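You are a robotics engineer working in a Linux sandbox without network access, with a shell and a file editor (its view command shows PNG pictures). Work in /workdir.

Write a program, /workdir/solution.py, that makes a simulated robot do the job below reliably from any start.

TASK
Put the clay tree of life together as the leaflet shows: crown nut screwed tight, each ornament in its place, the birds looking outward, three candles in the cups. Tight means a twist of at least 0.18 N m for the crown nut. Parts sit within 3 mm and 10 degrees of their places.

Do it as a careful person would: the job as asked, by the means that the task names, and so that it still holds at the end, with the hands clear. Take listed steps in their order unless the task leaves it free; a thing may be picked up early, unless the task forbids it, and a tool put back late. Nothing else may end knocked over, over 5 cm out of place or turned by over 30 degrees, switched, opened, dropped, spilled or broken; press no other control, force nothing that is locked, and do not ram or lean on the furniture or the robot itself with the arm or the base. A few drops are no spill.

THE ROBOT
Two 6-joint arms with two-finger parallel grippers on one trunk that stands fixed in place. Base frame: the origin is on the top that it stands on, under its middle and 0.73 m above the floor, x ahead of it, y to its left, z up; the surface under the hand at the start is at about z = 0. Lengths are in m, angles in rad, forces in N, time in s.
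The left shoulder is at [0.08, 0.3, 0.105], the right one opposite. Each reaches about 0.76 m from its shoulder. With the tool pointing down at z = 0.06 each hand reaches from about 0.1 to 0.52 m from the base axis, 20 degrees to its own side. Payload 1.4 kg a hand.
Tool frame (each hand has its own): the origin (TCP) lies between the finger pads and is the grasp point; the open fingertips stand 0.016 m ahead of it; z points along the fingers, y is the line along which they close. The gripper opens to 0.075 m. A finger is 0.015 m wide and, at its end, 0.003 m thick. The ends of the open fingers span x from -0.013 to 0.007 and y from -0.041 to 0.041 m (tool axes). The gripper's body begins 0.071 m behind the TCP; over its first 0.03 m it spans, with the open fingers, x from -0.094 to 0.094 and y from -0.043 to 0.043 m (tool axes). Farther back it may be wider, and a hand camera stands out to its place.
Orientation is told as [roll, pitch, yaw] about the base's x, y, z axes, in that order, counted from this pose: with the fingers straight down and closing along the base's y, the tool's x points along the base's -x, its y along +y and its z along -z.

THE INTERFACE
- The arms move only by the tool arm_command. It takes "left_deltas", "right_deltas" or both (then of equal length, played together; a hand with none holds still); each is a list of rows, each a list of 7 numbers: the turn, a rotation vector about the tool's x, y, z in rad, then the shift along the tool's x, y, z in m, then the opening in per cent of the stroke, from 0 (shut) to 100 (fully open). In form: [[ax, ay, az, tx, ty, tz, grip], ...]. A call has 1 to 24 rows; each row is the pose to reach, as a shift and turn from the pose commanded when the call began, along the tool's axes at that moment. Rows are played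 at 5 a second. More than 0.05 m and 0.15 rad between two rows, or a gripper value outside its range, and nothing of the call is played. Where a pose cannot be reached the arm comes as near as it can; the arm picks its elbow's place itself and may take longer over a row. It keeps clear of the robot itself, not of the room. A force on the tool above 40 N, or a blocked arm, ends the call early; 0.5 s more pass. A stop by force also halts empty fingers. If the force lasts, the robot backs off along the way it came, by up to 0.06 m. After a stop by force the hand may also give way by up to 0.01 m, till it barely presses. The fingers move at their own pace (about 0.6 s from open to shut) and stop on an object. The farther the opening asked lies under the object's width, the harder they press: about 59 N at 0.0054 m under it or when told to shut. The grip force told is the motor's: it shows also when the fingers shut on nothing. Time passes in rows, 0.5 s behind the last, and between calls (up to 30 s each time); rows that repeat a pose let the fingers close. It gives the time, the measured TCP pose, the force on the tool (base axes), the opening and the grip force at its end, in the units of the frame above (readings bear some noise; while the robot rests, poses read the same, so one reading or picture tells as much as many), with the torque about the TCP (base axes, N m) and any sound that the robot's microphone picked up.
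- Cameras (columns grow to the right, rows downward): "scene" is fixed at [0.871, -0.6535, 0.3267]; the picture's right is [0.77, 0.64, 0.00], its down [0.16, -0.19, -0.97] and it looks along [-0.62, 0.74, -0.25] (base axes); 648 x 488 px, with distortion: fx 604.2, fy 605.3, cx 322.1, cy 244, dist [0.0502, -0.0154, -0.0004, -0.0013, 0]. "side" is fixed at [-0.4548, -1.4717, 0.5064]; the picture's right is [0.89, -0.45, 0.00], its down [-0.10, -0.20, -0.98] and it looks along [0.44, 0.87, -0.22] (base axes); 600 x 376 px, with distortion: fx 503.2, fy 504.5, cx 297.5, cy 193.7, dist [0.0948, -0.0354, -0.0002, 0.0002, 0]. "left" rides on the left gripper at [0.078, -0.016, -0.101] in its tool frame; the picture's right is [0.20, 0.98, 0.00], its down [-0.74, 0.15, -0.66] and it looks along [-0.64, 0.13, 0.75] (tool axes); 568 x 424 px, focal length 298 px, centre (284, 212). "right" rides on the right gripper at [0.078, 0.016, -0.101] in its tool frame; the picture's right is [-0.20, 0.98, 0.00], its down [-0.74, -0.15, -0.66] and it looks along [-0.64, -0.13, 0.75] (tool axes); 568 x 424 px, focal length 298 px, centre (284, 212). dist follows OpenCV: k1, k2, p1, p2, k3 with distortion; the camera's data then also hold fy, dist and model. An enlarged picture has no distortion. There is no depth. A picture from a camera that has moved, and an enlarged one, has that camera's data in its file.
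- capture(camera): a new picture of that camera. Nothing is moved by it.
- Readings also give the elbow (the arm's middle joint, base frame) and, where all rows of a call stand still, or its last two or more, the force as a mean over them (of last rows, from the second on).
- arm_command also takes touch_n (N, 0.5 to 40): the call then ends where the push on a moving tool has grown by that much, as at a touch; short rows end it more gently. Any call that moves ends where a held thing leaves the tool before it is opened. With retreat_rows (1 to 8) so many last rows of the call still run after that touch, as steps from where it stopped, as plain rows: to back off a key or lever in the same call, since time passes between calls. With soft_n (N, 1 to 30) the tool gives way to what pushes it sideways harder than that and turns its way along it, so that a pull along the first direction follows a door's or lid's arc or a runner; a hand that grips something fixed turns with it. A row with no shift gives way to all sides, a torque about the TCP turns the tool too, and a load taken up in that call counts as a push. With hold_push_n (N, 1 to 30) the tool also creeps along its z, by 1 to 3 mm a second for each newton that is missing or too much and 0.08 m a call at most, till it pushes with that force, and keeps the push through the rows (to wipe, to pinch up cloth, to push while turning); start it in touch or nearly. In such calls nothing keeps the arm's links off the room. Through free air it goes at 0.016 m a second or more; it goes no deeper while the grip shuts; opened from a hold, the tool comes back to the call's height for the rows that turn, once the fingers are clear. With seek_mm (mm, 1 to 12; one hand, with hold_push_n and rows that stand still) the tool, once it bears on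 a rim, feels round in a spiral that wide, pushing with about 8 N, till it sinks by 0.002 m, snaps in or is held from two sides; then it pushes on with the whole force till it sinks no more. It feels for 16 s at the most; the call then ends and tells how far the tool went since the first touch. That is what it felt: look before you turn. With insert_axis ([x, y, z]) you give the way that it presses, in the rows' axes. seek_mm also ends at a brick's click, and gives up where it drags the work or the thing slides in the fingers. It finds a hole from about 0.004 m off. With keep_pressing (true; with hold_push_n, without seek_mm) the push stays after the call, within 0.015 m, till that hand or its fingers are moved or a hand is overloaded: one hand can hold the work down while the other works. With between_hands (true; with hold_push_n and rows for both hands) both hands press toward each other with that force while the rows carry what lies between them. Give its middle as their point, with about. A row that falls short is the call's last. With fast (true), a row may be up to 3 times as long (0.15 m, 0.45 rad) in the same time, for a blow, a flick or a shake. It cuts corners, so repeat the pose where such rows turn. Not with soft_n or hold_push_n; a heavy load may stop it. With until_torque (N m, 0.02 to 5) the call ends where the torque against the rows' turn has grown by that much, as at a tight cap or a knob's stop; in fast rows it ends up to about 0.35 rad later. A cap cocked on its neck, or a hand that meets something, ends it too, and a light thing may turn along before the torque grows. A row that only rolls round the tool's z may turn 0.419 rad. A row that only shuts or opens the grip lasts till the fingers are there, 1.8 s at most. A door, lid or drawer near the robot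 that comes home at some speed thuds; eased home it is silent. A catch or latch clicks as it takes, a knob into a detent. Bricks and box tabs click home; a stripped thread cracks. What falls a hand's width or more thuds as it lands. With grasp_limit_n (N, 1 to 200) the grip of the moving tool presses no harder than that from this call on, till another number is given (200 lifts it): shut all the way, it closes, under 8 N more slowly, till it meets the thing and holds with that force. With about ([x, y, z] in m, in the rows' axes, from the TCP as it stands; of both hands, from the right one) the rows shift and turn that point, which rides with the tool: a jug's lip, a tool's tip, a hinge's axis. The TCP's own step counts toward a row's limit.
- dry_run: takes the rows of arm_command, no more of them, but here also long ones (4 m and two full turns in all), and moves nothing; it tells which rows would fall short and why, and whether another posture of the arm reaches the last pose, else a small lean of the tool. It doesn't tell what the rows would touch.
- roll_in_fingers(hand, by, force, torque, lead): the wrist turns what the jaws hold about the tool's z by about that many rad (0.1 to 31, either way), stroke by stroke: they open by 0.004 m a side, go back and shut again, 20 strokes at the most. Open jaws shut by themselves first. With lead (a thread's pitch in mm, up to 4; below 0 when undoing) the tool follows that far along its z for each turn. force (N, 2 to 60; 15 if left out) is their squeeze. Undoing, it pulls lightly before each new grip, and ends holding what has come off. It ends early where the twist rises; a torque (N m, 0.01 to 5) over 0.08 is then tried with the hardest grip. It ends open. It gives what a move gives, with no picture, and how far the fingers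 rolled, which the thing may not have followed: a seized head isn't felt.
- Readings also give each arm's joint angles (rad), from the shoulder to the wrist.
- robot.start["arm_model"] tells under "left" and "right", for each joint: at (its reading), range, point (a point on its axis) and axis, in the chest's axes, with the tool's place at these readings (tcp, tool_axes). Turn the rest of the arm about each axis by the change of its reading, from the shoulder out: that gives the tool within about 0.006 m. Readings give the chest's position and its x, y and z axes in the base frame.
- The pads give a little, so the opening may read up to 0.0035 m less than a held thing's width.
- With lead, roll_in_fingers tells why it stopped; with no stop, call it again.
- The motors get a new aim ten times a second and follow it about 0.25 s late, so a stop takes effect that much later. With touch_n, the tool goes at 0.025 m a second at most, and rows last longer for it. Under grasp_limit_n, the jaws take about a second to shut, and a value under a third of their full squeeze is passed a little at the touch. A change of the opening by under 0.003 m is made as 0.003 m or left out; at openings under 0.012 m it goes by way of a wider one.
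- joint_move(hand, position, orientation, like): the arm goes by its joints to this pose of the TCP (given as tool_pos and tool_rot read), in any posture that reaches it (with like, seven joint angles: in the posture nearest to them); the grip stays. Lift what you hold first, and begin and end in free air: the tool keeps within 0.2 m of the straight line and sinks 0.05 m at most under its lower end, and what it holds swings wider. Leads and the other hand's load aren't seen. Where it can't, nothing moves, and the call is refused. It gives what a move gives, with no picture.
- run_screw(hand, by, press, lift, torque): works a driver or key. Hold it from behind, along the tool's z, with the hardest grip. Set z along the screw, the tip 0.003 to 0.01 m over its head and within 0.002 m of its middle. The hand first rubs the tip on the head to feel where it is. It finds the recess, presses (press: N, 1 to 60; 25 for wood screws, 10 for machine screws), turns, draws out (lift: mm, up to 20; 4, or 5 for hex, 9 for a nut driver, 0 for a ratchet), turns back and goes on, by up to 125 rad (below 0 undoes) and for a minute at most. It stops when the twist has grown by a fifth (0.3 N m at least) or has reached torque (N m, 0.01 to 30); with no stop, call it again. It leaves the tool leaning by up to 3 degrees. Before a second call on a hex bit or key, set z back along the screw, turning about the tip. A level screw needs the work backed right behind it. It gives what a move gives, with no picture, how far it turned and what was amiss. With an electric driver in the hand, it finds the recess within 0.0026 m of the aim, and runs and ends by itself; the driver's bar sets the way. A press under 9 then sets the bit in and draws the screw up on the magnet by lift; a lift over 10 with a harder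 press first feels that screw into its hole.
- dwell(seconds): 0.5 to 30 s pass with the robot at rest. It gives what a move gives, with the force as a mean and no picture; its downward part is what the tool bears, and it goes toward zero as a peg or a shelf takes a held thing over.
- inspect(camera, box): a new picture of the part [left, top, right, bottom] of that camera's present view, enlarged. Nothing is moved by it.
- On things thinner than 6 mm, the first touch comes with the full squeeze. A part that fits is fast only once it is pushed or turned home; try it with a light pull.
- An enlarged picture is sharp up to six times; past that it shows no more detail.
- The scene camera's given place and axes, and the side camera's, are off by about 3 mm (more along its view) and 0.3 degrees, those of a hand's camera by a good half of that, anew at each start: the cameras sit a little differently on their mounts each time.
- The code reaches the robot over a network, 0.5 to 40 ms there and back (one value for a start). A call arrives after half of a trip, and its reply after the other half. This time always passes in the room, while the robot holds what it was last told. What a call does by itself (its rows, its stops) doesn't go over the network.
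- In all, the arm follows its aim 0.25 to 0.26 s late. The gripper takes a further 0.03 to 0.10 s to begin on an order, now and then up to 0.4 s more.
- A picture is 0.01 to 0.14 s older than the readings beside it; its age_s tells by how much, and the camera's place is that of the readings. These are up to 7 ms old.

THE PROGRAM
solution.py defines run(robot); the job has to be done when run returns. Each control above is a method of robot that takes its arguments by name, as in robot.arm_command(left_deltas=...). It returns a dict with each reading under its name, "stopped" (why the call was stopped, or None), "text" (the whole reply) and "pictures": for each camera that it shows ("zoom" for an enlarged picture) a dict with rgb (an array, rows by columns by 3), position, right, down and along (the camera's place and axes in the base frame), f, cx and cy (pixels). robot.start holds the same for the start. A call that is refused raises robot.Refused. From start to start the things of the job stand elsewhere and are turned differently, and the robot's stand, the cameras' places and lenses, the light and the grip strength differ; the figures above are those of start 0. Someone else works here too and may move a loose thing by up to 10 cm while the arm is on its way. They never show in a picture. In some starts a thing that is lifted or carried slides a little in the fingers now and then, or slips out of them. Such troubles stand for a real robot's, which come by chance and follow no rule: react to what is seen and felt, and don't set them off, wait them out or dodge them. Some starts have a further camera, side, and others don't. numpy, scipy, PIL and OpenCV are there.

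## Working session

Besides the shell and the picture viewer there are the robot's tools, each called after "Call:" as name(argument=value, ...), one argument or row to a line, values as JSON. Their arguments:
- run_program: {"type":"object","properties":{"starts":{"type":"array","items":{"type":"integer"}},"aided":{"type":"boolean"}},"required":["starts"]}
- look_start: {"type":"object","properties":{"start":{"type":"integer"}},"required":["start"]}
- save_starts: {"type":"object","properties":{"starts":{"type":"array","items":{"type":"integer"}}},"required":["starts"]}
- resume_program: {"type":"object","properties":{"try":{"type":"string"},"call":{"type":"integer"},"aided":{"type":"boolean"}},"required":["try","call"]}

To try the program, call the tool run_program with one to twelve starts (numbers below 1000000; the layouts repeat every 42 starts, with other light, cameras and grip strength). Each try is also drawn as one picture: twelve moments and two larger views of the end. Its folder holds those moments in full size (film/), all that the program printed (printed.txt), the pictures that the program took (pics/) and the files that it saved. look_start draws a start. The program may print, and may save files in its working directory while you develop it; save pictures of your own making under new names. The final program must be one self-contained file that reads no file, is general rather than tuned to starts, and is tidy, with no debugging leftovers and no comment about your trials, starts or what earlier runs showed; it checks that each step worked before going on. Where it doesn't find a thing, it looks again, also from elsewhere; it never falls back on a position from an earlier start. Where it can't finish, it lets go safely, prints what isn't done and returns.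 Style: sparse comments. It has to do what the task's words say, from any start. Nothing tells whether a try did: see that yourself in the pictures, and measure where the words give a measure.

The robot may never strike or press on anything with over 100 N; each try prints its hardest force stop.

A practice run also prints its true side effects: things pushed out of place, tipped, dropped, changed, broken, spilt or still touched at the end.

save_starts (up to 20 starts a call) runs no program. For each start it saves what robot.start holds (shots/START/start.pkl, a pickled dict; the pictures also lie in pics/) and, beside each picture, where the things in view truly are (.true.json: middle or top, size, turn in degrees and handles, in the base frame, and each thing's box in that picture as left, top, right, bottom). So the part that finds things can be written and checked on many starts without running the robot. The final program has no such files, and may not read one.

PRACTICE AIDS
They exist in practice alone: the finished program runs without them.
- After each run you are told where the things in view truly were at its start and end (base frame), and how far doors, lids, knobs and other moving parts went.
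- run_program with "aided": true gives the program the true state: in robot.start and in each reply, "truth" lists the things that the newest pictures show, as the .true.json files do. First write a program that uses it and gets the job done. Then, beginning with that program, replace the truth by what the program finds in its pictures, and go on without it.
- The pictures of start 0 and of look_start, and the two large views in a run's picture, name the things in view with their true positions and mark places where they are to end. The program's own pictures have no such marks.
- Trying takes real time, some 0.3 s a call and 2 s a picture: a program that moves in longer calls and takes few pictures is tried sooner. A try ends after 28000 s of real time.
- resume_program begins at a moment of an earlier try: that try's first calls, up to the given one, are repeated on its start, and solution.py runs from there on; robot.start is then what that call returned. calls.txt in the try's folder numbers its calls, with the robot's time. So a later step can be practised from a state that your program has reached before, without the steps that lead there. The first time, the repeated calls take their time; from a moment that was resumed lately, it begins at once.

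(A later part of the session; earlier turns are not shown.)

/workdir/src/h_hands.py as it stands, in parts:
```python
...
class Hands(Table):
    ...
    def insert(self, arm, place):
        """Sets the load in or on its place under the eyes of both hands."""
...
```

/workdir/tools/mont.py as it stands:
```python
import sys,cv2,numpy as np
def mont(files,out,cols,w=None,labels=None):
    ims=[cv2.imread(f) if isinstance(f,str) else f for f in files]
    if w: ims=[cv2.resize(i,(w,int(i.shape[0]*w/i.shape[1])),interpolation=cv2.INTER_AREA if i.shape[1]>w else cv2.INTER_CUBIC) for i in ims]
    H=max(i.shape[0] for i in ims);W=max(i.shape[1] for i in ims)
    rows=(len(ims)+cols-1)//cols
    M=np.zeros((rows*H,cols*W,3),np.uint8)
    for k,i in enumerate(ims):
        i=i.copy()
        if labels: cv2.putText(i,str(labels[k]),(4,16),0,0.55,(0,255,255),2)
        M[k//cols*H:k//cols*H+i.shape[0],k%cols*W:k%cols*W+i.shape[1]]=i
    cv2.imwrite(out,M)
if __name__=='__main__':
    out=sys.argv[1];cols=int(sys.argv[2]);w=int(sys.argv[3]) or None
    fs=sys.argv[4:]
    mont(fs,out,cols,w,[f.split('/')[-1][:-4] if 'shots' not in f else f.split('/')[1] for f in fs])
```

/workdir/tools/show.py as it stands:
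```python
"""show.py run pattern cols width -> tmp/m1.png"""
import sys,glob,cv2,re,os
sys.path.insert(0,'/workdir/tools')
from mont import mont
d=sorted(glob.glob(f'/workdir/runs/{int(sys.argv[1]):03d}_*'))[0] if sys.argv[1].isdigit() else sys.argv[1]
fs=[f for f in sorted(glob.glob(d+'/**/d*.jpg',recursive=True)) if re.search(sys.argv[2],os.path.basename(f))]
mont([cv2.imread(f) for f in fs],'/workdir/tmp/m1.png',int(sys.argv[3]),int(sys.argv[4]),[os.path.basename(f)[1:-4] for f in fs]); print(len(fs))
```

Call:
run_program(
  starts=[35],
)

```text
start 35: the program ran to its end; ended at 2319 s after 1604 calls; force stops 0; side effects: none; picture: runs/024_start35/film.png
truly, at the start (base frame, m): tree foot middle [0.307, 0.025, 0.075], turned -89.0 degrees; long bough middle [0.475, 0.262, 0.031], turned -95.0 degrees; trunk bead middle [0.459, -0.274, 0.018], turned -9.0 degrees; short bough middle [0.439, -0.109, 0.021], turned -166.0 degrees; clay cactus middle [0.135, 0.194, 0.026], turned -169.0 degrees; clay pomegranate middle [0.268, 0.424, 0.02], turned -46.0 degrees; clay flower middle [0.465, -0.015, 0.016], turned -59.0 degrees; clay bird middle [0.34, 0.454, 0.007], turned -121.0 degrees; clay bird middle [0.153, 0.317, 0.007], turned -143.0 degrees; clay flower middle [0.38, 0.209, 0.016], turned -171.0 degrees; clay cactus middle [0.4, 0.344, 0.026], turned 34.0 degrees; clay pomegranate middle [0.172, 0.336, 0.02], turned -19.0 degrees; purple candle middle [0.553, -0.252, 0.034], turned 141.0 degrees; purple candle middle [0.185, 0.048, 0.034], turned -27.0 degrees; purple candle middle [0.174, -0.383, 0.034], turned 48.0 degrees; crown nut middle [0.2, -0.13, 0.017], turned -4.0 degrees
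truly, at the end (base frame, m): tree foot middle [0.3, -0.149, 0.087], turned 71.0 degrees; long bough middle [0.3, -0.147, 0.093], turned -102.0 degrees; trunk bead middle [0.301, -0.144, 0.106], turned -157.0 degrees; short bough middle [0.301, -0.138, 0.144], turned -103.0 degrees; clay cactus middle [0.25, -0.174, 0.063], turned 7.0 degrees; clay pomegranate middle [0.328, -0.2, 0.062], turned 63.0 degrees; clay flower middle [0.018, -0.162, 0.01], turned -173.0 degrees; clay bird middle [0.34, 0.454, 0.007], turned -121.0 degrees; clay bird middle [0.153, 0.317, 0.007], turned -143.0 degrees; clay flower middle [0.891, -0.125, 0.019], turned -56.0 degrees; clay cactus middle [0.272, -0.107, 0.051], turned -159.0 degrees; clay pomegranate middle [0.35, -0.133, 0.05], turned -9.0 degrees; purple candle middle [0.553, -0.252, 0.034], turned 141.0 degrees; purple candle middle [0.185, 0.048, 0.034], turned -27.0 degrees; purple candle middle [0.174, -0.383, 0.034], turned 48.0 degrees; crown nut middle [0.3, -0.134, 0.166], turned -167.0 degrees
crown nut: the nut is not seen on its thread
crown nut: the nut is not seen on its thread
crown nut: the fingers did not close as they should
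crown nut: row 1 steps farther than a row can; nothing moved
crown nut: row 1 steps farther than a row can; nothing moved
crown nut: row 1 steps farther than a row can; nothing moved
crown nut: no crown nut is to be found
crown nut: the crown nut is not where it was
crown nut: the crown nut is not where it was
crown nut: the crown nut has moved
crown nut: the crown nut is not where it was
crown nut: the crown nut is not where it was
crown nut: the crown nut is not where it was
Not done: crown nut, teal bird, yellow bird, top candle, left candle, right candle, tightening the crown nut
[call 1601 t 2319 real 3415] pics 832
```

View /workdir/runs/024_start35/film.png

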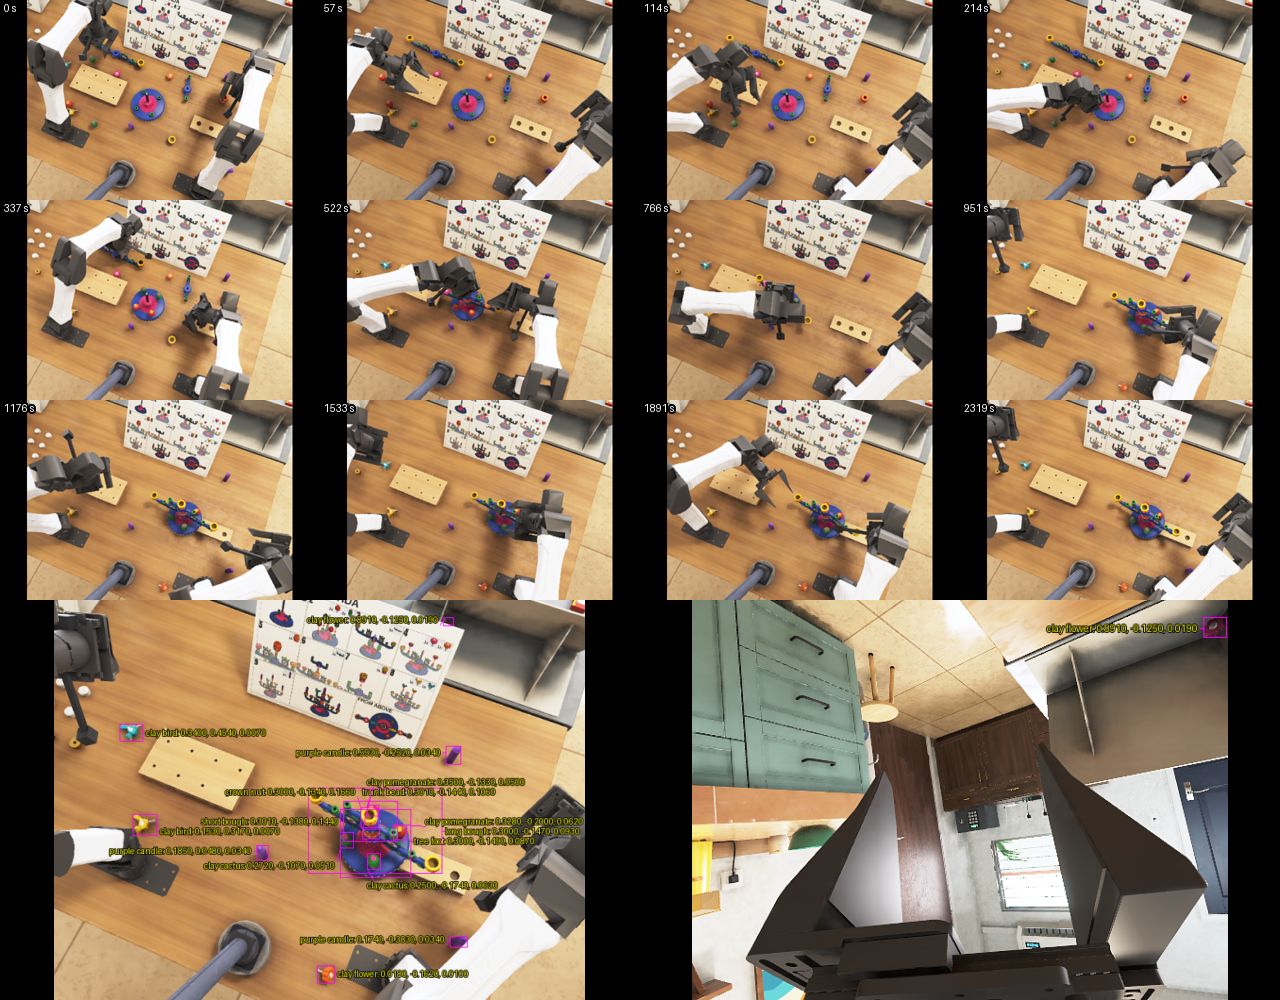

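```bash
cd /workdir; ls runs/024_start35 | grep -v "^d0" | head -70; L=$(find runs/024_start35 -name log.txt); wc -l $L; grep -E "^[A-Z]|TROUBLE|STOP|SOUND|carry|stand" $L | cut -c1-200 | head -90; grep -h RESULT tmp/b_a/*.txt
```

```text
calls.txt
film
film.png
log.txt
pics
printed.txt
solution.py
state_0002_begin_foot.pkl
state_0121_fill_front_left_pomegranate.pkl
state_0121_stand_foot_foot.pkl
state_0158_fill_front_right_pomegranate.pkl
state_0186_fill_back_left_cactus.pkl
state_0212_fill_back_right_cactus.pkl
state_0240_fill_long_bough.pkl
state_0265_fill_pink_flower.pkl
state_0294_fill_orange_flower.pkl
state_0323_fill_bead.pkl
state_0351_fill_short_bough.pkl
state_0379_fill_crown_nut.pkl
state_0406_screw_crown_nut.pkl
state_0446_recover_crown_nut.pkl
state_0460_screw_crown_nut.pkl
state_0503_recover_crown_nut.pkl
state_0515_screw_crown_nut.pkl
state_0552_recover_crown_nut.pkl
state_0561_recover_crown_nut.pkl
state_0569_recover_crown_nut.pkl
state_0577_recover_crown_nut.pkl
state_0743_fill_crown_nut.pkl
state_0875_recover_crown_nut.pkl
state_0946_fill_crown_nut.pkl
state_0955_recover_crown_nut.pkl
state_1145_fill_crown_nut.pkl
state_1154_recover_crown_nut.pkl
state_1190_fill_crown_nut.pkl
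state_1192_recover_crown_nut.pkl
state_1208_fill_crown_nut.pkl
state_1210_recover_crown_nut.pkl
state_1362_fill_crown_nut.pkl
state_1423_recover_crown_nut.pkl
state_1596_fill_crown_nut.pkl
state_1601_end.pkl
975 runs/024_start35/log.txt
BEGIN foot [call 2 t 0 real 4]
STAND_FOOT foot [call 121 t 192 real 226]
  stand [306.4  34.8   0. ] -88 -> [306.4  34.8   0. ] -88
FILL front left pomegranate [call 121 t 192 real 226]
  carry pomegranate [259.2 434.   22. ] tilt 0 left cost 1.5 w 28.0 in part 40 on table 40 -> front left pomegranate [264.3  69.5  21.6] [call 121 t 192 real 227]
FILL front right pomegranate [call 158 t 234 real 285]
  carry pomegranate [166.1 344.4  22. ] tilt 0 left cost 1.76 w 28.0 in part 0 on table 0 -> front right pomegranate [266.5  -2.4  21.6] [call 158 t 234 real 286]
FILL back left cactus [call 186 t 271 real 337]
  carry cactus [132.6 202.4  27.1] tilt 0 left cost 1.06 w 24.5 in part 0 on table 0 -> back left cactus [346.2  72.1  21.6] [call 186 t 271 real 338]
FILL back right cactus [call 212 t 298 real 378]
  carry cactus [394.  356.6  27.1] tilt 0 left cost 1.32 w 24.5 in part 10 on table 10 -> back right cactus [348.5   0.2  21.6] [call 212 t 298 real 378]
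FILL long bough [call 240 t 330 real 427]
  carry long bough [469.1 275.6  31.4] tilt 0 left cost 2.49 w 7.0 in part 20 on table 20 -> long bough [306.4  34.8  50.5] [call 240 t 330 real 427]
FILL pink flower [call 265 t 361 real 483]
  carry pink flower [376.1 221.   17.7] tilt 0 left cost 1.65 w 29.500000000000004 in part 20 on table 20 -> pink flower [304.4 125.2  69. ] [call 265 t 361 real 483]
FILL orange flower [call 294 t 394 real 532]
  carry orange flower [464.9  -1.5  17.7] tilt 0 right cost 1.0 w 29.500000000000004 in part 20 on table 20 -> orange flower [313.2 -54.8  69. ] [call 294 t 394 real 532]
FILL bead [call 323 t 428 real 583]
  carry bead [ 463.2 -262.3   18. ] tilt 0 right cost 1.39 w 34.0 in part 20 on table 20 -> bead [305.9  35.9  76.3] [call 323 t 428 real 583]
FILL short bough [call 351 t 460 real 637]
  carry short bough [441.2 -95.   20.8] tilt 0 left cost 2.56 w 33.2 in part 40 on table 40 -> short bough [305.   34.  112.2] [call 351 t 460 real 637]
FILL crown nut [call 379 t 495 real 697]
  carry crown nut [ 201.8 -121.2   17. ] tilt 0 left cost 0.79 w 30.0 in part 30 on table 30 -> crown nut [307.1  34.7 144. ] [call 379 t 495 real 697]
SCREW crown nut [call 406 t 525 real 746]
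  !! TROUBLE Trouble the nut is not seen on its thread ['work', 'screw', 'tighten', 'thread_left'] [call 444 t 628 real 985]
RECOVER crown nut [call 446 t 630 real 988]
SCREW crown nut [call 460 t 655 real 1011]
  !! TROUBLE Trouble the nut is not seen on its thread ['work', 'screw', 'tighten', 'thread_left'] [call 501 t 759 real 1272]
RECOVER crown nut [call 503 t 761 real 1276]
SCREW crown nut [call 515 t 784 real 1299]
  !! TROUBLE Trouble the fingers did not close as they should ['work', 'screw', 'tighten', 'pinch', 'pinch'] [call 550 t 880 real 1600]
RECOVER crown nut [call 552 t 887 real 1629]
RECOVER crown nut [call 561 t 902 real 1725]
RECOVER crown nut [call 569 t 913 real 1790]
RECOVER crown nut [call 577 t 924 real 1853]
   !! SOUND 584 heard: thud, thud
FILL crown nut [call 743 t 1162 real 2198]
  !! TROUBLE Trouble no crown nut is to be found ['_run_code', '<module>', 'run', 'work', 'fill'] [call 875 t 1369 real 2398]
RECOVER crown nut [call 875 t 1369 real 2398]
FILL crown nut [call 946 t 1456 real 2491]
  carry crown nut [329.6  10.7  75.5] tilt 0 right cost 3.2 w 30.0 in part 30 on table 30 -> crown nut [ 311.8 -133.7  139.7] [call 946 t 1456 real 2491]
  !! TROUBLE Trouble the crown nut is not where it was ['carry', 'take', '__enter__', 'hand_at', 'locate'] [call 953 t 1470 real 2506]
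RECOVER crown nut [call 955 t 1473 real 2508]
FILL crown nut [call 1145 t 1712 real 2778]
  carry crown nut [329.1  13.9  74.2] tilt 0 left cost 2.23 w 30.0 in part 40 on table 40 -> crown nut [ 313.7 -135.   139.7] [call 1151 t 1720 real 2787]
  !! TROUBLE Trouble the crown nut is not where it was ['carry', 'take', '__enter__', 'hand_at', 'locate'] [call 1154 t 1728 real 2793]
RECOVER crown nut [call 1154 t 1728 real 2793]
FILL crown nut [call 1190 t 1767 real 2837]
  carry crown nut [331.   13.7  73.2] tilt 0 right cost 3.64 w 30.0 in part 30 on table 30 -> crown nut [ 309.2 -135.2  139.7] [call 1190 t 1767 real 2837]
  !! TROUBLE Trouble the crown nut has moved ['fill', 'carry', 'take', '__enter__', 'hand_at'] [call 1192 t 1771 real 2848]
RECOVER crown nut [call 1192 t 1771 real 2848]
FILL crown nut [call 1208 t 1798 real 2874]
  carry crown nut [326.1   1.8  71.5] tilt 0 left cost 3.18 w 30.0 in part 60 on table 60 -> crown nut [ 303.4 -148.9  139.7] [call 1208 t 1798 real 2874]
  !! TROUBLE Trouble the crown nut is not where it was ['carry', 'take', '__enter__', 'hand_at', 'locate'] [call 1210 t 1805 real 2879]
RECOVER crown nut [call 1210 t 1805 real 2879]
FILL crown nut [call 1362 t 2001 real 3076]
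  carry crown nut [328.1  -4.1  74.8] tilt 0 left cost 1.68 w 30.0 in part 50 on table 50 -> crown nut [ 302.9 -147.4  139.7] [call 1415 t 2085 real 3158]
  !! TROUBLE Trouble the crown nut is not where it was ['carry', 'take', '__enter__', 'hand_at', 'locate'] [call 1421 t 2097 real 3168]
RECOVER crown nut [call 1423 t 2100 real 3170]
FILL crown nut [call 1596 t 2304 real 3401]
  carry crown nut [371.4  17.   17. ] tilt 0 left cost 1.64 w 30.0 in part 40 on table 40 -> crown nut [ 302.9 -147.4  139.7] [call 1596 t 2304 real 3402]
  !! TROUBLE Trouble the crown nut is not where it was ['carry', 'take', '__enter__', 'hand_at', 'locate'] [call 1599 t 2310 real 3408]
RESULT 0 OK [] True
RESULT 1 OK [] True
RESULT 10 OK [] True
RESULT 11 OK [] True
RESULT 12 OK [] True
RESULT 13 OK [] True
RESULT 14 OK [] True
RESULT 15 FAIL ['yellow bird', 'top candle', 'left candle', 'right candle'] True
RESULT 16 OK [] True
RESULT 17 OK [] True
RESULT 18 FAIL ['teal bird', 'yellow bird', 'top candle', 'left candle', 'right candle'] True
RESULT 19 OK [] True
RESULT 2 FAIL ['teal bird', 'yellow bird', 'top candle', 'left candle', 'right candle'] True
RESULT 20 OK [] True
RESULT 21 OK [] True
RESULT 22 OK [] True
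RESULT 23 OK [] True
RESULT 24 OK [] True
RESULT 25 OK [] True
RESULT 26 OK [] True
RESULT 27 OK [] True
RESULT 28 OK [] True
RESULT 29 OK [] True
RESULT 3 FAIL ['teal bird', 'yellow bird', 'top candle', 'left candle', 'right candle'] True
RESULT 30 OK [] True
RESULT 31 FAIL ['front right pomegranate', 'back left cactus', 'back right cactus', 'long bough', 'pink flower', 'orange flower', 'bead', 'short bough', 'crown nut', 'teal bird', 'yellow bird', 'top candle', 'left candle', 'right candle'] False
RESULT 32 OK [] True
RESULT 33 FAIL ['orange flower', 'bead', 'short bough', 'crown nut', 'teal bird', 'yellow bird', 'top candle', 'left candle', 'right candle'] False
RESULT 34 FAIL ['yellow bird', 'top candle', 'left candle', 'right candle'] True
RESULT 35 OK [] True
RESULT 36 OK [] True
RESULT 37 FAIL ['front right pomegranate', 'back left cactus', 'back right cactus', 'long bough', 'pink flower', 'orange flower', 'bead', 'short bough', 'crown nut', 'teal bird', 'yellow bird', 'top candle', 'left candle', 'right candle'] False
RESULT 38 FAIL ['yellow bird', 'top candle', 'left candle', 'right candle'] True
RESULT 39 FAIL ['yellow bird', 'top candle', 'left candle', 'right candle'] True
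RESULT 4 OK [] True
RESULT 40 FAIL ['yellow bird', 'top candle', 'left candle', 'right candle'] True
RESULT 41 OK [] True
RESULT 5 OK [] True
RESULT 6 FAIL ['pink flower', 'orange flower', 'bead', 'short bough', 'crown nut', 'teal bird', 'yellow bird', 'top candle', 'left candle', 'right candle'] False
RESULT 7 FAIL ['orange flower', 'bead', 'short bough', 'crown nut', 'teal bird', 'yellow bird', 'top candle', 'left candle', 'right candle'] False
RESULT 8 OK [] True
RESULT 9 OK [] True
```

```bash
cd /workdir && L=runs/024_start35/log.txt; n=$(grep -n "^FILL crown nut" $L | head -1 | cut -d: -f1); sed -n "$n,+215p" $L | cut -c1-170
```

```text
FILL crown nut [call 379 t 495 real 697]
  carry crown nut [ 201.8 -121.2   17. ] tilt 0 left cost 0.79 w 30.0 in part 30 on table 30 -> crown nut [307.1  34.7 144. ] [call 379 t 495 real 697]
       locate crown nut 1 0.82 deg [-0.  -0.3  0. ] mm [ 1.1 -1.1  0. ] d178 c382
       locate crown nut 2 0.69 deg [-0.1 -0.4 -0. ] mm [1.9 0.4 0.4] d179 c385
    pinch 30.0 -> 29.4 25.4
    bear 25.0 off [ 0.1 -0.4 -2.7] tilt 0.0 F [-0.8, -0.2, -1.5] w 29.4
       fit_load crown nut 1 0.58 deg [1.6 1.9 0. ] mm [ 2.8 -3.5 -0.8] d180 c389
    insert [call 389 t 509 real 711]
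    post 2 [ -87.2 -215.4   40.8] own [-94.9  83.1  87.5] [call 391 t 516 real 721]
       follow_host foot 2 0.77 deg [-0.   0.  -0.6] mm [-0.7  1.  -0.2]  c393
       anchored foot 1 0.57 deg [0.  0.1 0. ] mm [ 0.   1.  -0.4]  c393
       anchored foot 1 0.76 deg [-0.1  0.1 -0.4] mm [-0.9  1.2 -0.9]  c393
       fit_load crown nut 2 0.71 deg [-0.1 -0.2 -0. ] mm [-3.4  1.9  1.5] d181 c393
    bear 8.5 off [-0.5  0.9  0.3] tilt 0.3 F [0.0, 0.2, -0.1] w 29.4
       anchored foot 1 0.62 deg [-0.1  0.1 -0. ] mm [ 0.3  0.8 -0.6]  c396
       anchored foot 1 0.27 deg [-0. -0. -0.] mm [-0.6  0.1  0.1] d183 c396
       fit_load crown nut 1 0.69 deg [-0.3 -0.2 -0. ] mm [ 0.4 -0.1 -0.5] d184 c396
    bear 7.0 off [ 0.1 -0.2  0.1] tilt 0.1 F [1.6, -1.4, 0.3] w 29.4
    descend [call 398 t 520 real 729]
    bear 0.0 off [ 0.5 -0.9  1.9] tilt 0.6 F [0.6, -0.6, 3.0] w 29.4
       anchored foot 1 0.42 deg [0.1 0.  0. ] mm [ 0.   0.9 -0.4]  c401
       anchored foot 1 0.31 deg [-0. -0.  0.] mm [-1.   0.4 -0.1] d185 c401
       fit_load crown nut 2 0.48 deg [ 2.6  3.  -0. ] mm [-0.2  1.  -0.8] d186 c401
    bear -1.0 off [ 0.3 -0.7  2.5] tilt 0.5 F [0.0, -0.7, 2.2] w 29.4
       follow_host foot 2 0.78 deg [ 0.   0.  -0.5] mm [-0.5  0.9 -0.4]  c406
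       anchored foot 1 0.0 deg [0. 0. 0.] mm [0. 0. 0.] d188 c406
       anchored foot 1 0.78 deg [-0.1  0.1 -0.3] mm [-0.7  1.1 -1.1]  c406
       sits crown nut 1 0.65 deg [-1.2  0.5 -0. ] mm [-0.8  0.7  1. ] d189 c406
SCREW crown nut [call 406 t 525 real 746]
    stroke left w 30.0 tilt 50 by -125
       locate crown nut 1 0.7 deg [-0.2  1.2  0. ] mm [-0.6 -0.6  1.4] d190 c409
       locate crown nut 2 0.58 deg [-0.1 -0.2  0. ] mm [-0.3  1.  -0.1] d191 c411
    post 2 [   3.5 -291.    50.2] own [-117.9  -48.5   28.4] [call 412 t 540 real 761]
       anchored short bough 1 0.58 deg [-0.   0.2  0. ] mm [1.4 0.8 0.9]  c414
       anchored short bough 1 0.62 deg [-0.2  0.  -0.1] mm [-1.5  0.8  0.7]  c414
       thread_left crown nut 2 0.58 deg [ 0.2 -1.   0. ] mm [ 0.3 -0.1 -1. ] d192 c414
    thread left 6.11 [call 414 t 540 real 763]
    pinch 30.0 -> 29.4 14.5
    swivel -125 F [-1.3, 0.4, 1.4] T [0.12, 0.11, 0.07] z 169.0
    pinch 30.0 -> 29.4 10.0
    swivel -125 F [0.0, -0.6, 0.1] T [0.07, 0.1, 0.04] z 167.7
    pinch 30.0 -> 29.1 8.7
    swivel -125 F [-1.9, -1.0, 0.5] T [0.02, -0.02, 0.06] z 168.2
    pinch 30.0 -> 28.8 9.6
    swivel -125 F [-2.4, 1.0, 0.8] T [0.07, 0.0, 0.05] z 168.1
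    pinch 30.0 -> 29.1 11.4
    swivel -125 F [-3.7, -2.4, -1.6] T [0.06, -0.03, 0.03] z 167.9
    pinch 30.0 -> 29.1 11.1
    swivel -125 F [-3.7, -0.3, -0.2] T [0.02, -0.01, 0.06] z 167.2
    pinch 30.0 -> 28.8 7.8
    swivel -125 F [-3.9, 0.2, 0.1] T [0.06, -0.03, 0.06] z 167.8
       anchored short bough 1 0.16 deg [0.2 0.1 0. ] mm [-1.5  0.8  1.8] d194 c444
       anchored short bough 1 0.04 deg [-0.  0. -0.] mm [-0.1  0.6  1.9] d195 c444
       thread_left crown nut 0 0.0 deg [0. 0. 0.] mm [0. 0. 0.]  c444
  !! TROUBLE Trouble the nut is not seen on its thread ['work', 'screw', 'tighten', 'thread_left'] [call 444 t 628 real 985]
RECOVER crown nut [call 446 t 630 real 988]
    find_foot [call 451 t 641 real 997]
      disc 0.69 [296.  40.   0.]
      disc 0.66 [296.  40.   0.]
       spot_foot foot 1 0.52 deg [ 0.5  1.4 -9.4] mm [6.1 3.1 0.3] d196 c456
       spot_foot foot 1 0.67 deg [0.8 1.6 3.1] mm [6.3 3.  0.7] d197 c456
    check [call 456 t 646 real 1004]
       follow_host foot 1 0.7 deg [-0.   0.   0.5] mm [0.6 0.6 0.6]  c458
       anchored foot 1 0.72 deg [-0.   0.1  0.2] mm [ 0.6 -0.1  1.3]  c458
       sits crown nut 1 0.85 deg [1.  1.2 0. ] mm [ 0.7 -1.  -3.2] d198 c458
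       follow_host foot 1 0.0 deg [0. 0. 0.] mm [0. 0. 0.] d199 c460
       anchored foot 1 0.0 deg [0. 0. 0.] mm [0. 0. 0.] d200 c460
       sits crown nut 1 0.8 deg [ 0.7 -0.1 -0. ] mm [ 0.3 -0.5 -1.1] d201 c460
SCREW crown nut [call 460 t 655 real 1011]
    stroke left w 30.0 tilt 50 by -125
       locate crown nut 1 0.67 deg [-0.3  1.3 -0. ] mm [ 0.4 -1.9 -1.6] d202 c463
       locate crown nut 2 0.57 deg [ 0.1 -0.2 -0. ] mm [-0.7  1.1  0.4] d203 c466
    post 2 [  22.2 -293.3   44.6] own [-117.2  -51.8   29. ] [call 469 t 671 real 1025]
       anchored short bough 1 0.59 deg [-0.   0.  -0.2] mm [ 0.6 -1.8  1. ]  c471
       anchored short bough 1 0.58 deg [-0.1 -0.   0.2] mm [-0.3 -1.5  0.8]  c471
       thread_left crown nut 2 0.61 deg [-0.1 -0.3  0. ] mm [-0.1  1.6 -1.3] d204 c471
    thread left 3.62 [call 471 t 671 real 1026]
    pinch 30.0 -> 28.8 8.0
    swivel -125 F [-2.4, -0.2, 0.2] T [0.07, 0.04, 0.02] z 166.0
    pinch 30.0 -> 28.8 10.2
    swivel -125 F [-2.6, -0.2, -1.0] T [-0.03, 0.05, 0.07] z 167.8
    pinch 30.0 -> 29.1 10.5
    swivel -125 F [-2.7, 0.0, 0.0] T [0.05, 0.03, 0.05] z 166.1
    pinch 30.0 -> 28.8 11.3
    swivel -125 F [-3.8, -1.0, -1.1] T [0.05, -0.12, 0.02] z 165.7
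    pinch 30.0 -> 28.8 10.1
    swivel -125 F [-3.0, -1.9, -0.5] T [0.03, -0.03, 0.07] z 165.8
    pinch 30.0 -> 28.8 10.2
    swivel -125 F [-2.7, -0.6, 0.4] T [0.06, -0.01, 0.06] z 165.9
    pinch 30.0 -> 28.8 11.0
    swivel -125 F [-4.1, -0.2, 0.2] T [0.05, -0.06, 0.01] z 164.0
       anchored short bough 1 0.18 deg [ 0.2  0.  -0.2] mm [ 0.5 -1.7  1.4] d206 c501
       anchored short bough 1 0.08 deg [-0.  -0.  -0.3] mm [2.1 0.4 0.6] d207 c501
       thread_left crown nut 0 0.0 deg [0. 0. 0.] mm [0. 0. 0.]  c501
  !! TROUBLE Trouble the nut is not seen on its thread ['work', 'screw', 'tighten', 'thread_left'] [call 501 t 759 real 1272]
RECOVER crown nut [call 503 t 761 real 1276]
    find_foot [call 508 t 772 real 1286]
      disc 0.65 [296.  48.   0.]
       spot_foot foot 1 0.52 deg [0.6 1.6 5.5] mm [-0.7 -0.  -0.4] d208 c511
       spot_foot foot 1 0.63 deg [0.4 0.8 4.3] mm [-1.6  0.2  0.5] d209 c511
       spot_foot foot 1 0.56 deg [  0.2   0.8 -10.5] mm [-1.6  0.4  0.6] d210 c511
    check [call 511 t 776 real 1291]
       follow_host foot 1 0.69 deg [0.  0.  0.1] mm [0.7 1.6 0.6]  c513
       anchored foot 1 0.69 deg [0.1 0.1 0. ] mm [1.  1.4 1.4]  c513
       sits crown nut 1 0.82 deg [ 0.5  0.5 -0. ] mm [ 0.5 -0.7 -3. ] d211 c513
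       follow_host foot 1 0.0 deg [0. 0. 0.] mm [0. 0. 0.] d212 c515
       anchored foot 1 0.0 deg [0. 0. 0.] mm [0. 0. 0.] d213 c515
       sits crown nut 1 0.87 deg [ 1.3 -0.   0. ] mm [ 0.4 -0.3 -0.8] d214 c515
SCREW crown nut [call 515 t 784 real 1299]
    stroke right w 30.0 tilt 60 by -125
       locate crown nut 1 0.71 deg [-0.2 -0.1 -0. ] mm [ 0.3  2.  -2.1] d215 c518
       locate crown nut 2 0.6 deg [ 0.2  0.1 -0. ] mm [-1.1  1.   0.5] d216 c521
    post 2 [-167.7  212.8   77.9] own [  47.6 -119.2    1.8] [call 523 t 798 real 1313]
       anchored short bough 1 0.59 deg [-0.   0.1 -0.1] mm [ 0.5 -0.1  0.7]  c525
       anchored short bough 1 0.74 deg [ 0.2 -0.1 -0.4] mm [-0.1  0.1  0.2]  c525
       thread_left crown nut 2 0.63 deg [ 1.6  0.8 -0. ] mm [ 0.2 -2.  -0.6] d217 c525
    thread left 1.51 [call 525 t 798 real 1314]
    pinch 30.0 -> 29.4 14.1
    swivel -125 F [1.4, -2.7, -1.1] T [-0.02, 0.08, 0.03] z 164.3
    pinch 30.0 -> 29.4 9.7
    swivel -125 F [2.3, -3.9, -0.4] T [0.0, -0.01, 0.05] z 163.2
    pinch 30.0 -> 28.8 9.4
    swivel -125 F [0.9, -3.3, 0.8] T [0.0, 0.09, 0.05] z 162.8
    pinch 30.0 -> 28.8 9.6
    swivel -125 F [0.9, -4.7, 0.3] T [0.07, 0.06, 0.05] z 163.6
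    pinch 30.0 -> 28.8 10.3
    swivel -125 F [1.9, -2.5, -0.4] T [0.06, 0.07, 0.16] z 163.7
    pinch 30.0 -> 28.3 13.2
    swivel -125 F [1.1, -2.3, -0.3] T [-0.04, 0.03, 0.02] z 163.8
  !! TROUBLE Trouble the fingers did not close as they should ['work', 'screw', 'tighten', 'pinch', 'pinch'] [call 550 t 880 real 1600]
    pinch 30.0 -> 0.0 41.0
RECOVER crown nut [call 552 t 887 real 1629]
    find_foot [call 557 t 898 real 1695]
      disc 0.29 [568. -96.   0.]
      disc 0.29 [568. -96.   0.]
RECOVER crown nut [call 561 t 902 real 1725]
    find_foot [call 565 t 909 real 1762]
      disc 0.32 [600. -80.   0.]
      disc 0.31 [600. -80.   0.]
RECOVER crown nut [call 569 t 913 real 1790]
    find_foot [call 573 t 920 real 1825]
      disc 0.31 [ 576. -104.    0.]
      disc 0.31 [592. -72.   0.]
RECOVER crown nut [call 577 t 924 real 1853]
    find_foot [call 581 t 932 real 1892]
      disc 0.11 [520.  96.   0.]
   !! SOUND 584 heard: thud, thud
      disc 0.61 [ 312. -136.    0.]
      disc 0.62 [ 304. -136.    0.]
       spot_foot foot 1 0.52 deg [-8.4 -1.3 -9.1] mm [ 7.5 10.8  9.5] d219 c588
       spot_foot foot 1 0.5 deg [-6.9 -0.8 -6.4] mm [7.7 9.  9.8] d220 c588
    check [call 588 t 944 real 1952]
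       follow_host foot 1 0.31 deg [-0.   0.   2.8] mm [0.2 0.5 0.3] d221 c591
       anchored foot 1 0.32 deg [0.  0.1 0. ] mm [0.1 0.8 1.9] d222 c591
       sits crown nut 1 0.03 deg [ 1.1 -0.1  0. ] mm [ 0. -1. -2.] d223 c591
       follow_host foot 1 0.15 deg [-0.   0.  -0.3] mm [-5.  -4.6  0.5] d224 c595
       anchored foot 1 0.11 deg [ 0.   0.1 -0. ] mm [-1.7  0.   1.3] d225 c595
       sits crown nut 1 0.06 deg [ 0.7 -1.6  0. ] mm [-1.3  0.6  4.2] d226 c595
       follow_host foot 1 0.15 deg [-0.   0.   0.1] mm [-0.2 -1.  -0.1] d227 c599
       anchored foot 1 0.15 deg [-0.  0.  0.] mm [-0.1 -0.4 -0.6] d228 c599
       sits crown nut 1 0.02 deg [ 0.3 -0.5 -0. ] mm [0.1 0.  2.2] d229 c599
    search [call 599 t 972 real 1977]
      230 rec1 crown nut 0.29 [366.3 -30.3  15. ] tilt 93 low -0.9
      231 rec1 crown nut 0.51 [369.8 -27.3  17.2] tilt 6 low -0.9
      232 rec1 crown nut 0.21 [351.1   4.2  15.1] tilt 88 low 0.1
      233 rec1 crown nut 0.57 [351.5  21.9  17.1] tilt 8 low -1.4
      234 rec1 crown nut 0.16 [376.8 -22.7  15.1] tilt 93 low -0.8
      235 rec1 crown nut 0.49 [386.8 -11.4  17.2] tilt 5 low -0.7
      236 rec1 crown nut 0.17 [379.4 -22.4  15.1] tilt 90 low -0.0
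      237 rec1 crown nut 0.50 [386.7 -11.4  17.2] tilt 6 low -0.9
      238 rec1 crown nut 0.11 [ 359.2 -349.5   16.9] tilt 1 low -0.3
      239 rec1 crown nut 0.36 [ 380.9 -389.    17. ] tilt 3 low -0.6
      240 rec1 crown nut 0.26 [ 375.9 -141.3   17.1] tilt 2 low -0.2
      241 rec1 crown nut 0.26 [ 373.8 -141.7   17.1] tilt 2 low -0.3
      242 rec1 crown nut 0.26 [ 391.1 -169.1   15.2] tilt 86 low 0.1
      243 rec1 crown nut 0.06 [344.5   4.2  15. ] tilt 90 low -0.1
      244 rec1 crown nut 0.58 [355.8  29.9  17.2] tilt 3 low -0.4
      245 rec1 crown nut 0.05 [374.3 -20.4  16.9] tilt 1 low -0.4
      246 rec1 crown nut 0.49 [413.6   0.8  17.1] tilt 7 low -1.3
      247 rec1 crown nut 0.06 [373.8 -20.   16.9] tilt 1 low -0.4
      248 rec1 crown nut 0.48 [413.3   0.7  17.1] tilt 7 low -1.2
      249 rec1 crown nut 0.11 [384.8 -24.6  17. ] tilt 1 low -0.2
      250 rec1 crown nut 0.50 [404.4  -9.4  17.3] tilt 6 low -0.8
      251 rec1 crown nut 0.11 [387.  -24.4  17. ] tilt 1 low -0.1
      252 rec1 crown nut 0.52 [404.6  -9.6  17.3] tilt 6 low -0.9
      253 rec1 crown nut 0.06 [366.  -12.   16.9] tilt 1 low -0.2
      254 rec1 crown nut 0.51 [399.8  11.6  17.4] tilt 5 low -0.6
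      255 rec1 crown nut 0.06 [365.6 -11.6  16.9] tilt 1 low -0.3
      256 rec1 crown nut 0.50 [400.5  11.6  17.3] tilt 7 low -1.0
      257 rec1 crown nut 0.16 [  23.9 -160.4   17. ] tilt 0 low 0.0
      258 rec1 crown nut 0.33 [242.3 549.   17. ] tilt 1 low -0.2
      259 rec1 crown nut 0.05 [355.6  -8.6  17. ] tilt 0 low -0.1
      260 rec1 crown nut 0.56 [373.9  24.7  17.2] tilt 5 low -0.8
      261 rec1 crown nut 0.25 [355.3 -16.4  17. ] tilt 2 low -0.4
      262 rec1 crown nut 0.51 [360.2 -11.2  17.2] tilt 9 low -1.5
      263 rec1 crown nut 0.23 [354.9 -16.7  17. ] tilt 0 low -0.0
      264 rec1 crown nut 0.50 [360.1 -11.2  17.2] tilt 10 low -1.7
      265 rec1 crown nut 0.35 [242.5 552.4  17. ] tilt 4 low -0.9
      266 rec1 crown nut 0.08 [ 350.6 -267.    15.1] tilt 89 low 0.1
      267 rec1 crown nut 0.33 [ 361.  -301.1   17. ] tilt 1 low -0.3
      268 rec1 crown nut 0.06 [ 326.9 -259.3   17. ] tilt 0 low -0.0
      269 rec1 crown nut 0.41 [ 331.1 -300.8   17.1] tilt 10 low -1.8
      270 rec1 crown nut 0.24 [ 326.1 -289.2   17.2] tilt 11 low -1.9
      271 rec1 crown nut 0.39 [ 330.9 -300.6   17.1] tilt 10 low -1.7
      272 rec1 crown nut 0.08 [387.3 -16.   15.1] tilt 91 low -0.1
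      273 rec1 crown nut 0.49 [404.6   4.5  17.3] tilt 8 low -1.2
      274 rec1 crown nut 0.09 [391.8 -15.1  15.1] tilt 91 low -0.2
      275 rec1 crown nut 0.49 [404.7   4.5  17.2] tilt 8 low -1.2
      276 rec1 crown nut 0.35 [ 282.9 -202.2   17.1] tilt 7 low -1.3
      277 rec1 crown nut 0.30 [ 289.6 -214.4   17. ] tilt 0 low 0.0
      278 rec1 crown nut 0.22 [367.9 -24.1  15. ] tilt 92 low -0.5
      279 rec1 crown nut 0.42 [373.5 -19.7  17.3] tilt 14 low -2.1
      280 rec1 crown nut 0.22 [367.6 -23.9  15.1] tilt 91 low -0.3
      281 rec1 crown nut 0.42 [373.5 -19.8  17.3] tilt 14 low -2.1
      282 rec1 crown nut 0.04 [ 287.9 -265.8   17. ] tilt 0 low -0.0
      283 rec1 crown nut 0.39 [328.    9.5  17.1] tilt 13 low -2.1
```

```bash
cd /workdir && python tools/show.py runs/024_start35 "d01(92|93|94|95|96|99)|d020[067]|d0217|d0218" 4 400; sed -n '540,586p' runs/024_start35/calls.txt | cut -c1-260
```

```text
11
540 845.1 s arm_command
541 850.3 s arm_command
542 852.0 s arm_command
543 857.1 s arm_command
544 858.1 s arm_command
545 863.2 s arm_command
546 865.4 s arm_command
547 870.5 s arm_command
548 871.5 s arm_command
549 876.6 s arm_command
550 879.7 s arm_command
551 885.3 s arm_command
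552 887.0 s arm_command
553 890.5 s arm_command
554 891.3 s joint_move
555 896.6 s arm_command
556 897.4 s arm_command
557 898.1 s joint_move
558 901.5 s arm_command
559 901.5 s capture
560 901.7 s capture
561 901.8 s inspect
562 906.0 s arm_command
563 906.8 s joint_move
564 908.6 s arm_command
565 909.3 s joint_move
566 912.9 s arm_command
567 912.9 s capture
568 913.1 s capture
569 913.3 s inspect
570 917.7 s arm_command
571 918.4 s joint_move
572 919.8 s arm_command
573 920.5 s joint_move
574 924.4 s arm_command
575 924.4 s capture
576 924.5 s capture
577 924.7 s inspect
578 929.0 s arm_command
579 929.7 s joint_move
580 931.0 s arm_command
581 932.3 s joint_move
582 936.5 s arm_command
583 936.5 s capture
584 941.2 s arm_command
585 941.2 s capture
586 943.5 s arm_command
```

View /workdir/tmp/m1.png

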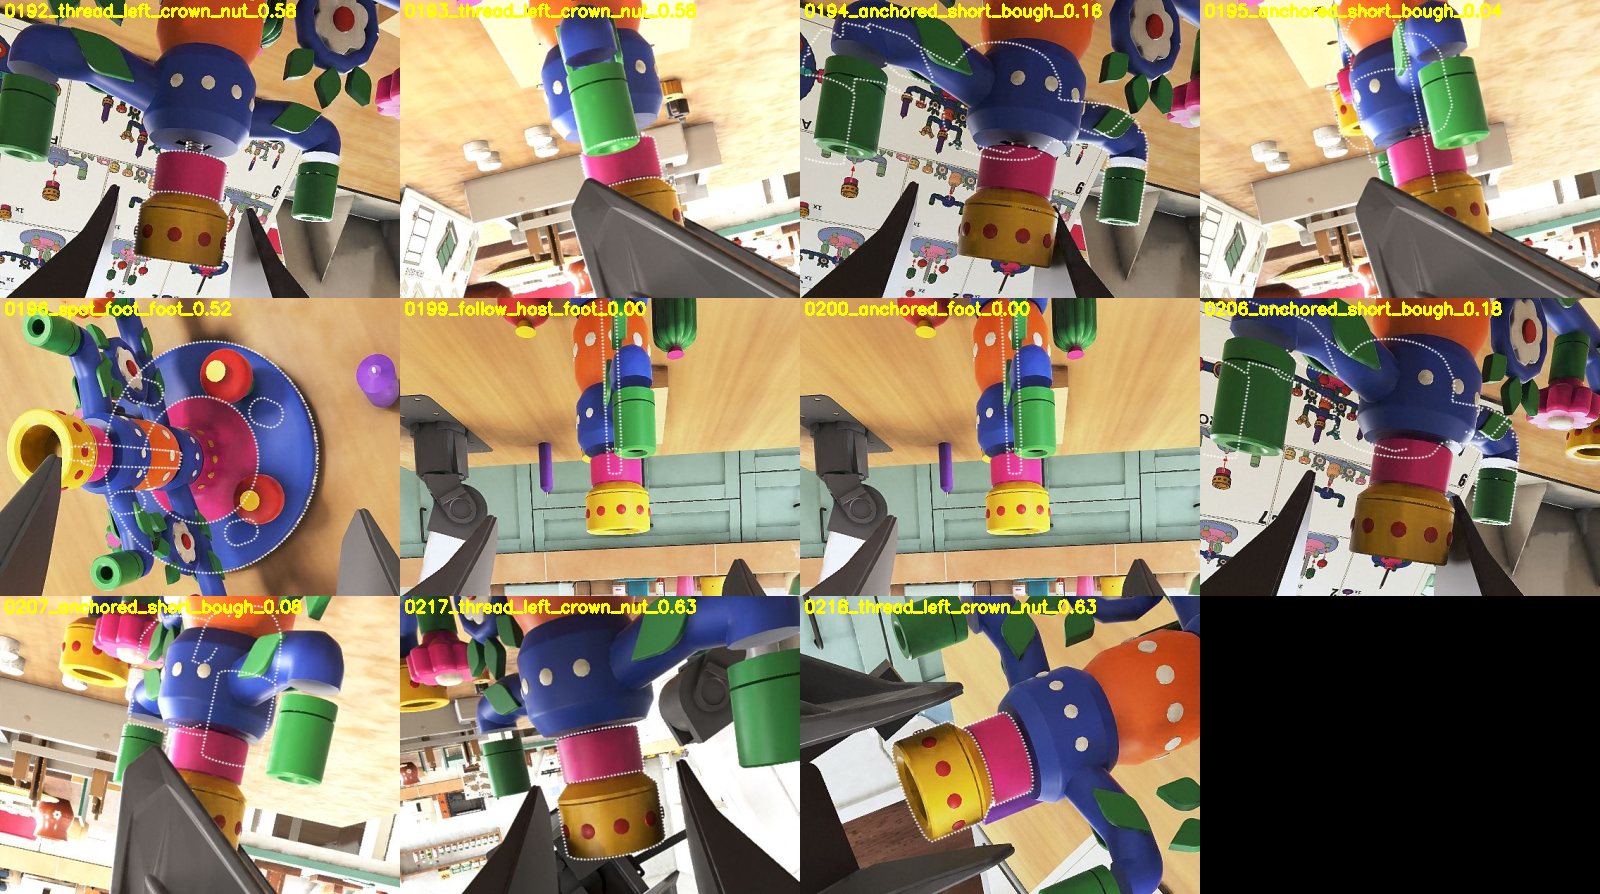

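```bash
cd /workdir && ls runs/024_start35/pics | grep png | awk -F_ '$1>=0' | sed -n '245,275p' | tr '\n' ' '; ls runs/024_start35/film; cat tools/show.py
```

```text
1300_right.png 1301_zoom.png 1302_zoom.png 1304_right.png 1305_zoom.png 1306_zoom.png 1308_right.png 1309_zoom.png 1310_zoom.png 1311_zoom.png 1313_right.png 1315_right.png 1316_zoom.png 1317_zoom.png 1318_zoom.png 1319_zoom.png 131_right.png 1321_right.png 1322_zoom.png 1324_right.png 1326_left.png 1328_left.png 1329_zoom.png 1331_right.png 1332_zoom.png 1335_right.png 1337_left.png 1338_zoom.png 1341_right.png 1344_left.png 1345_zoom.png 00_0s.png
01_57s.png
02_114s.png
03_214s.png
04_337s.png
05_522s.png
06_766s.png
07_951s.png
08_1176s.png
09_1533s.png
10_1891s.png
11_2319s.png
"""show.py run pattern cols width -> tmp/m1.png"""
import sys,glob,cv2,re,os
sys.path.insert(0,'/workdir/tools')
from mont import mont
d=sorted(glob.glob(f'/workdir/runs/{int(sys.argv[1]):03d}_*'))[0] if sys.argv[1].isdigit() else sys.argv[1]
fs=[f for f in sorted(glob.glob(d+'/**/d*.jpg',recursive=True)) if re.search(sys.argv[2],os.path.basename(f))]
mont([cv2.imread(f) for f in fs],'/workdir/tmp/m1.png',int(sys.argv[3]),int(sys.argv[4]),[os.path.basename(f)[1:-4] for f in fs]); print(len(fs))
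```

```bash
cd /workdir && python - <<'E'
import sys,glob,cv2,os
sys.path.insert(0,'tools')
from mont import mont
fs=sorted([f for f in glob.glob('runs/024_start35/pics/*.png') if 555<=int(os.path.basename(f).split('_')[0])<=588],key=lambda f:int(os.path.basename(f).split('_')[0]))
fs=[f for f in fs if 'zoom' not in f]
mont([cv2.imread(f) for f in fs]+[cv2.imread('runs/024_start35/film/07_951s.png')],'tmp/m1.png',3,520,[os.path.basename(f) for f in fs]+['film']); print(fs)
E
```

```text
['runs/024_start35/pics/559_left.png']
```

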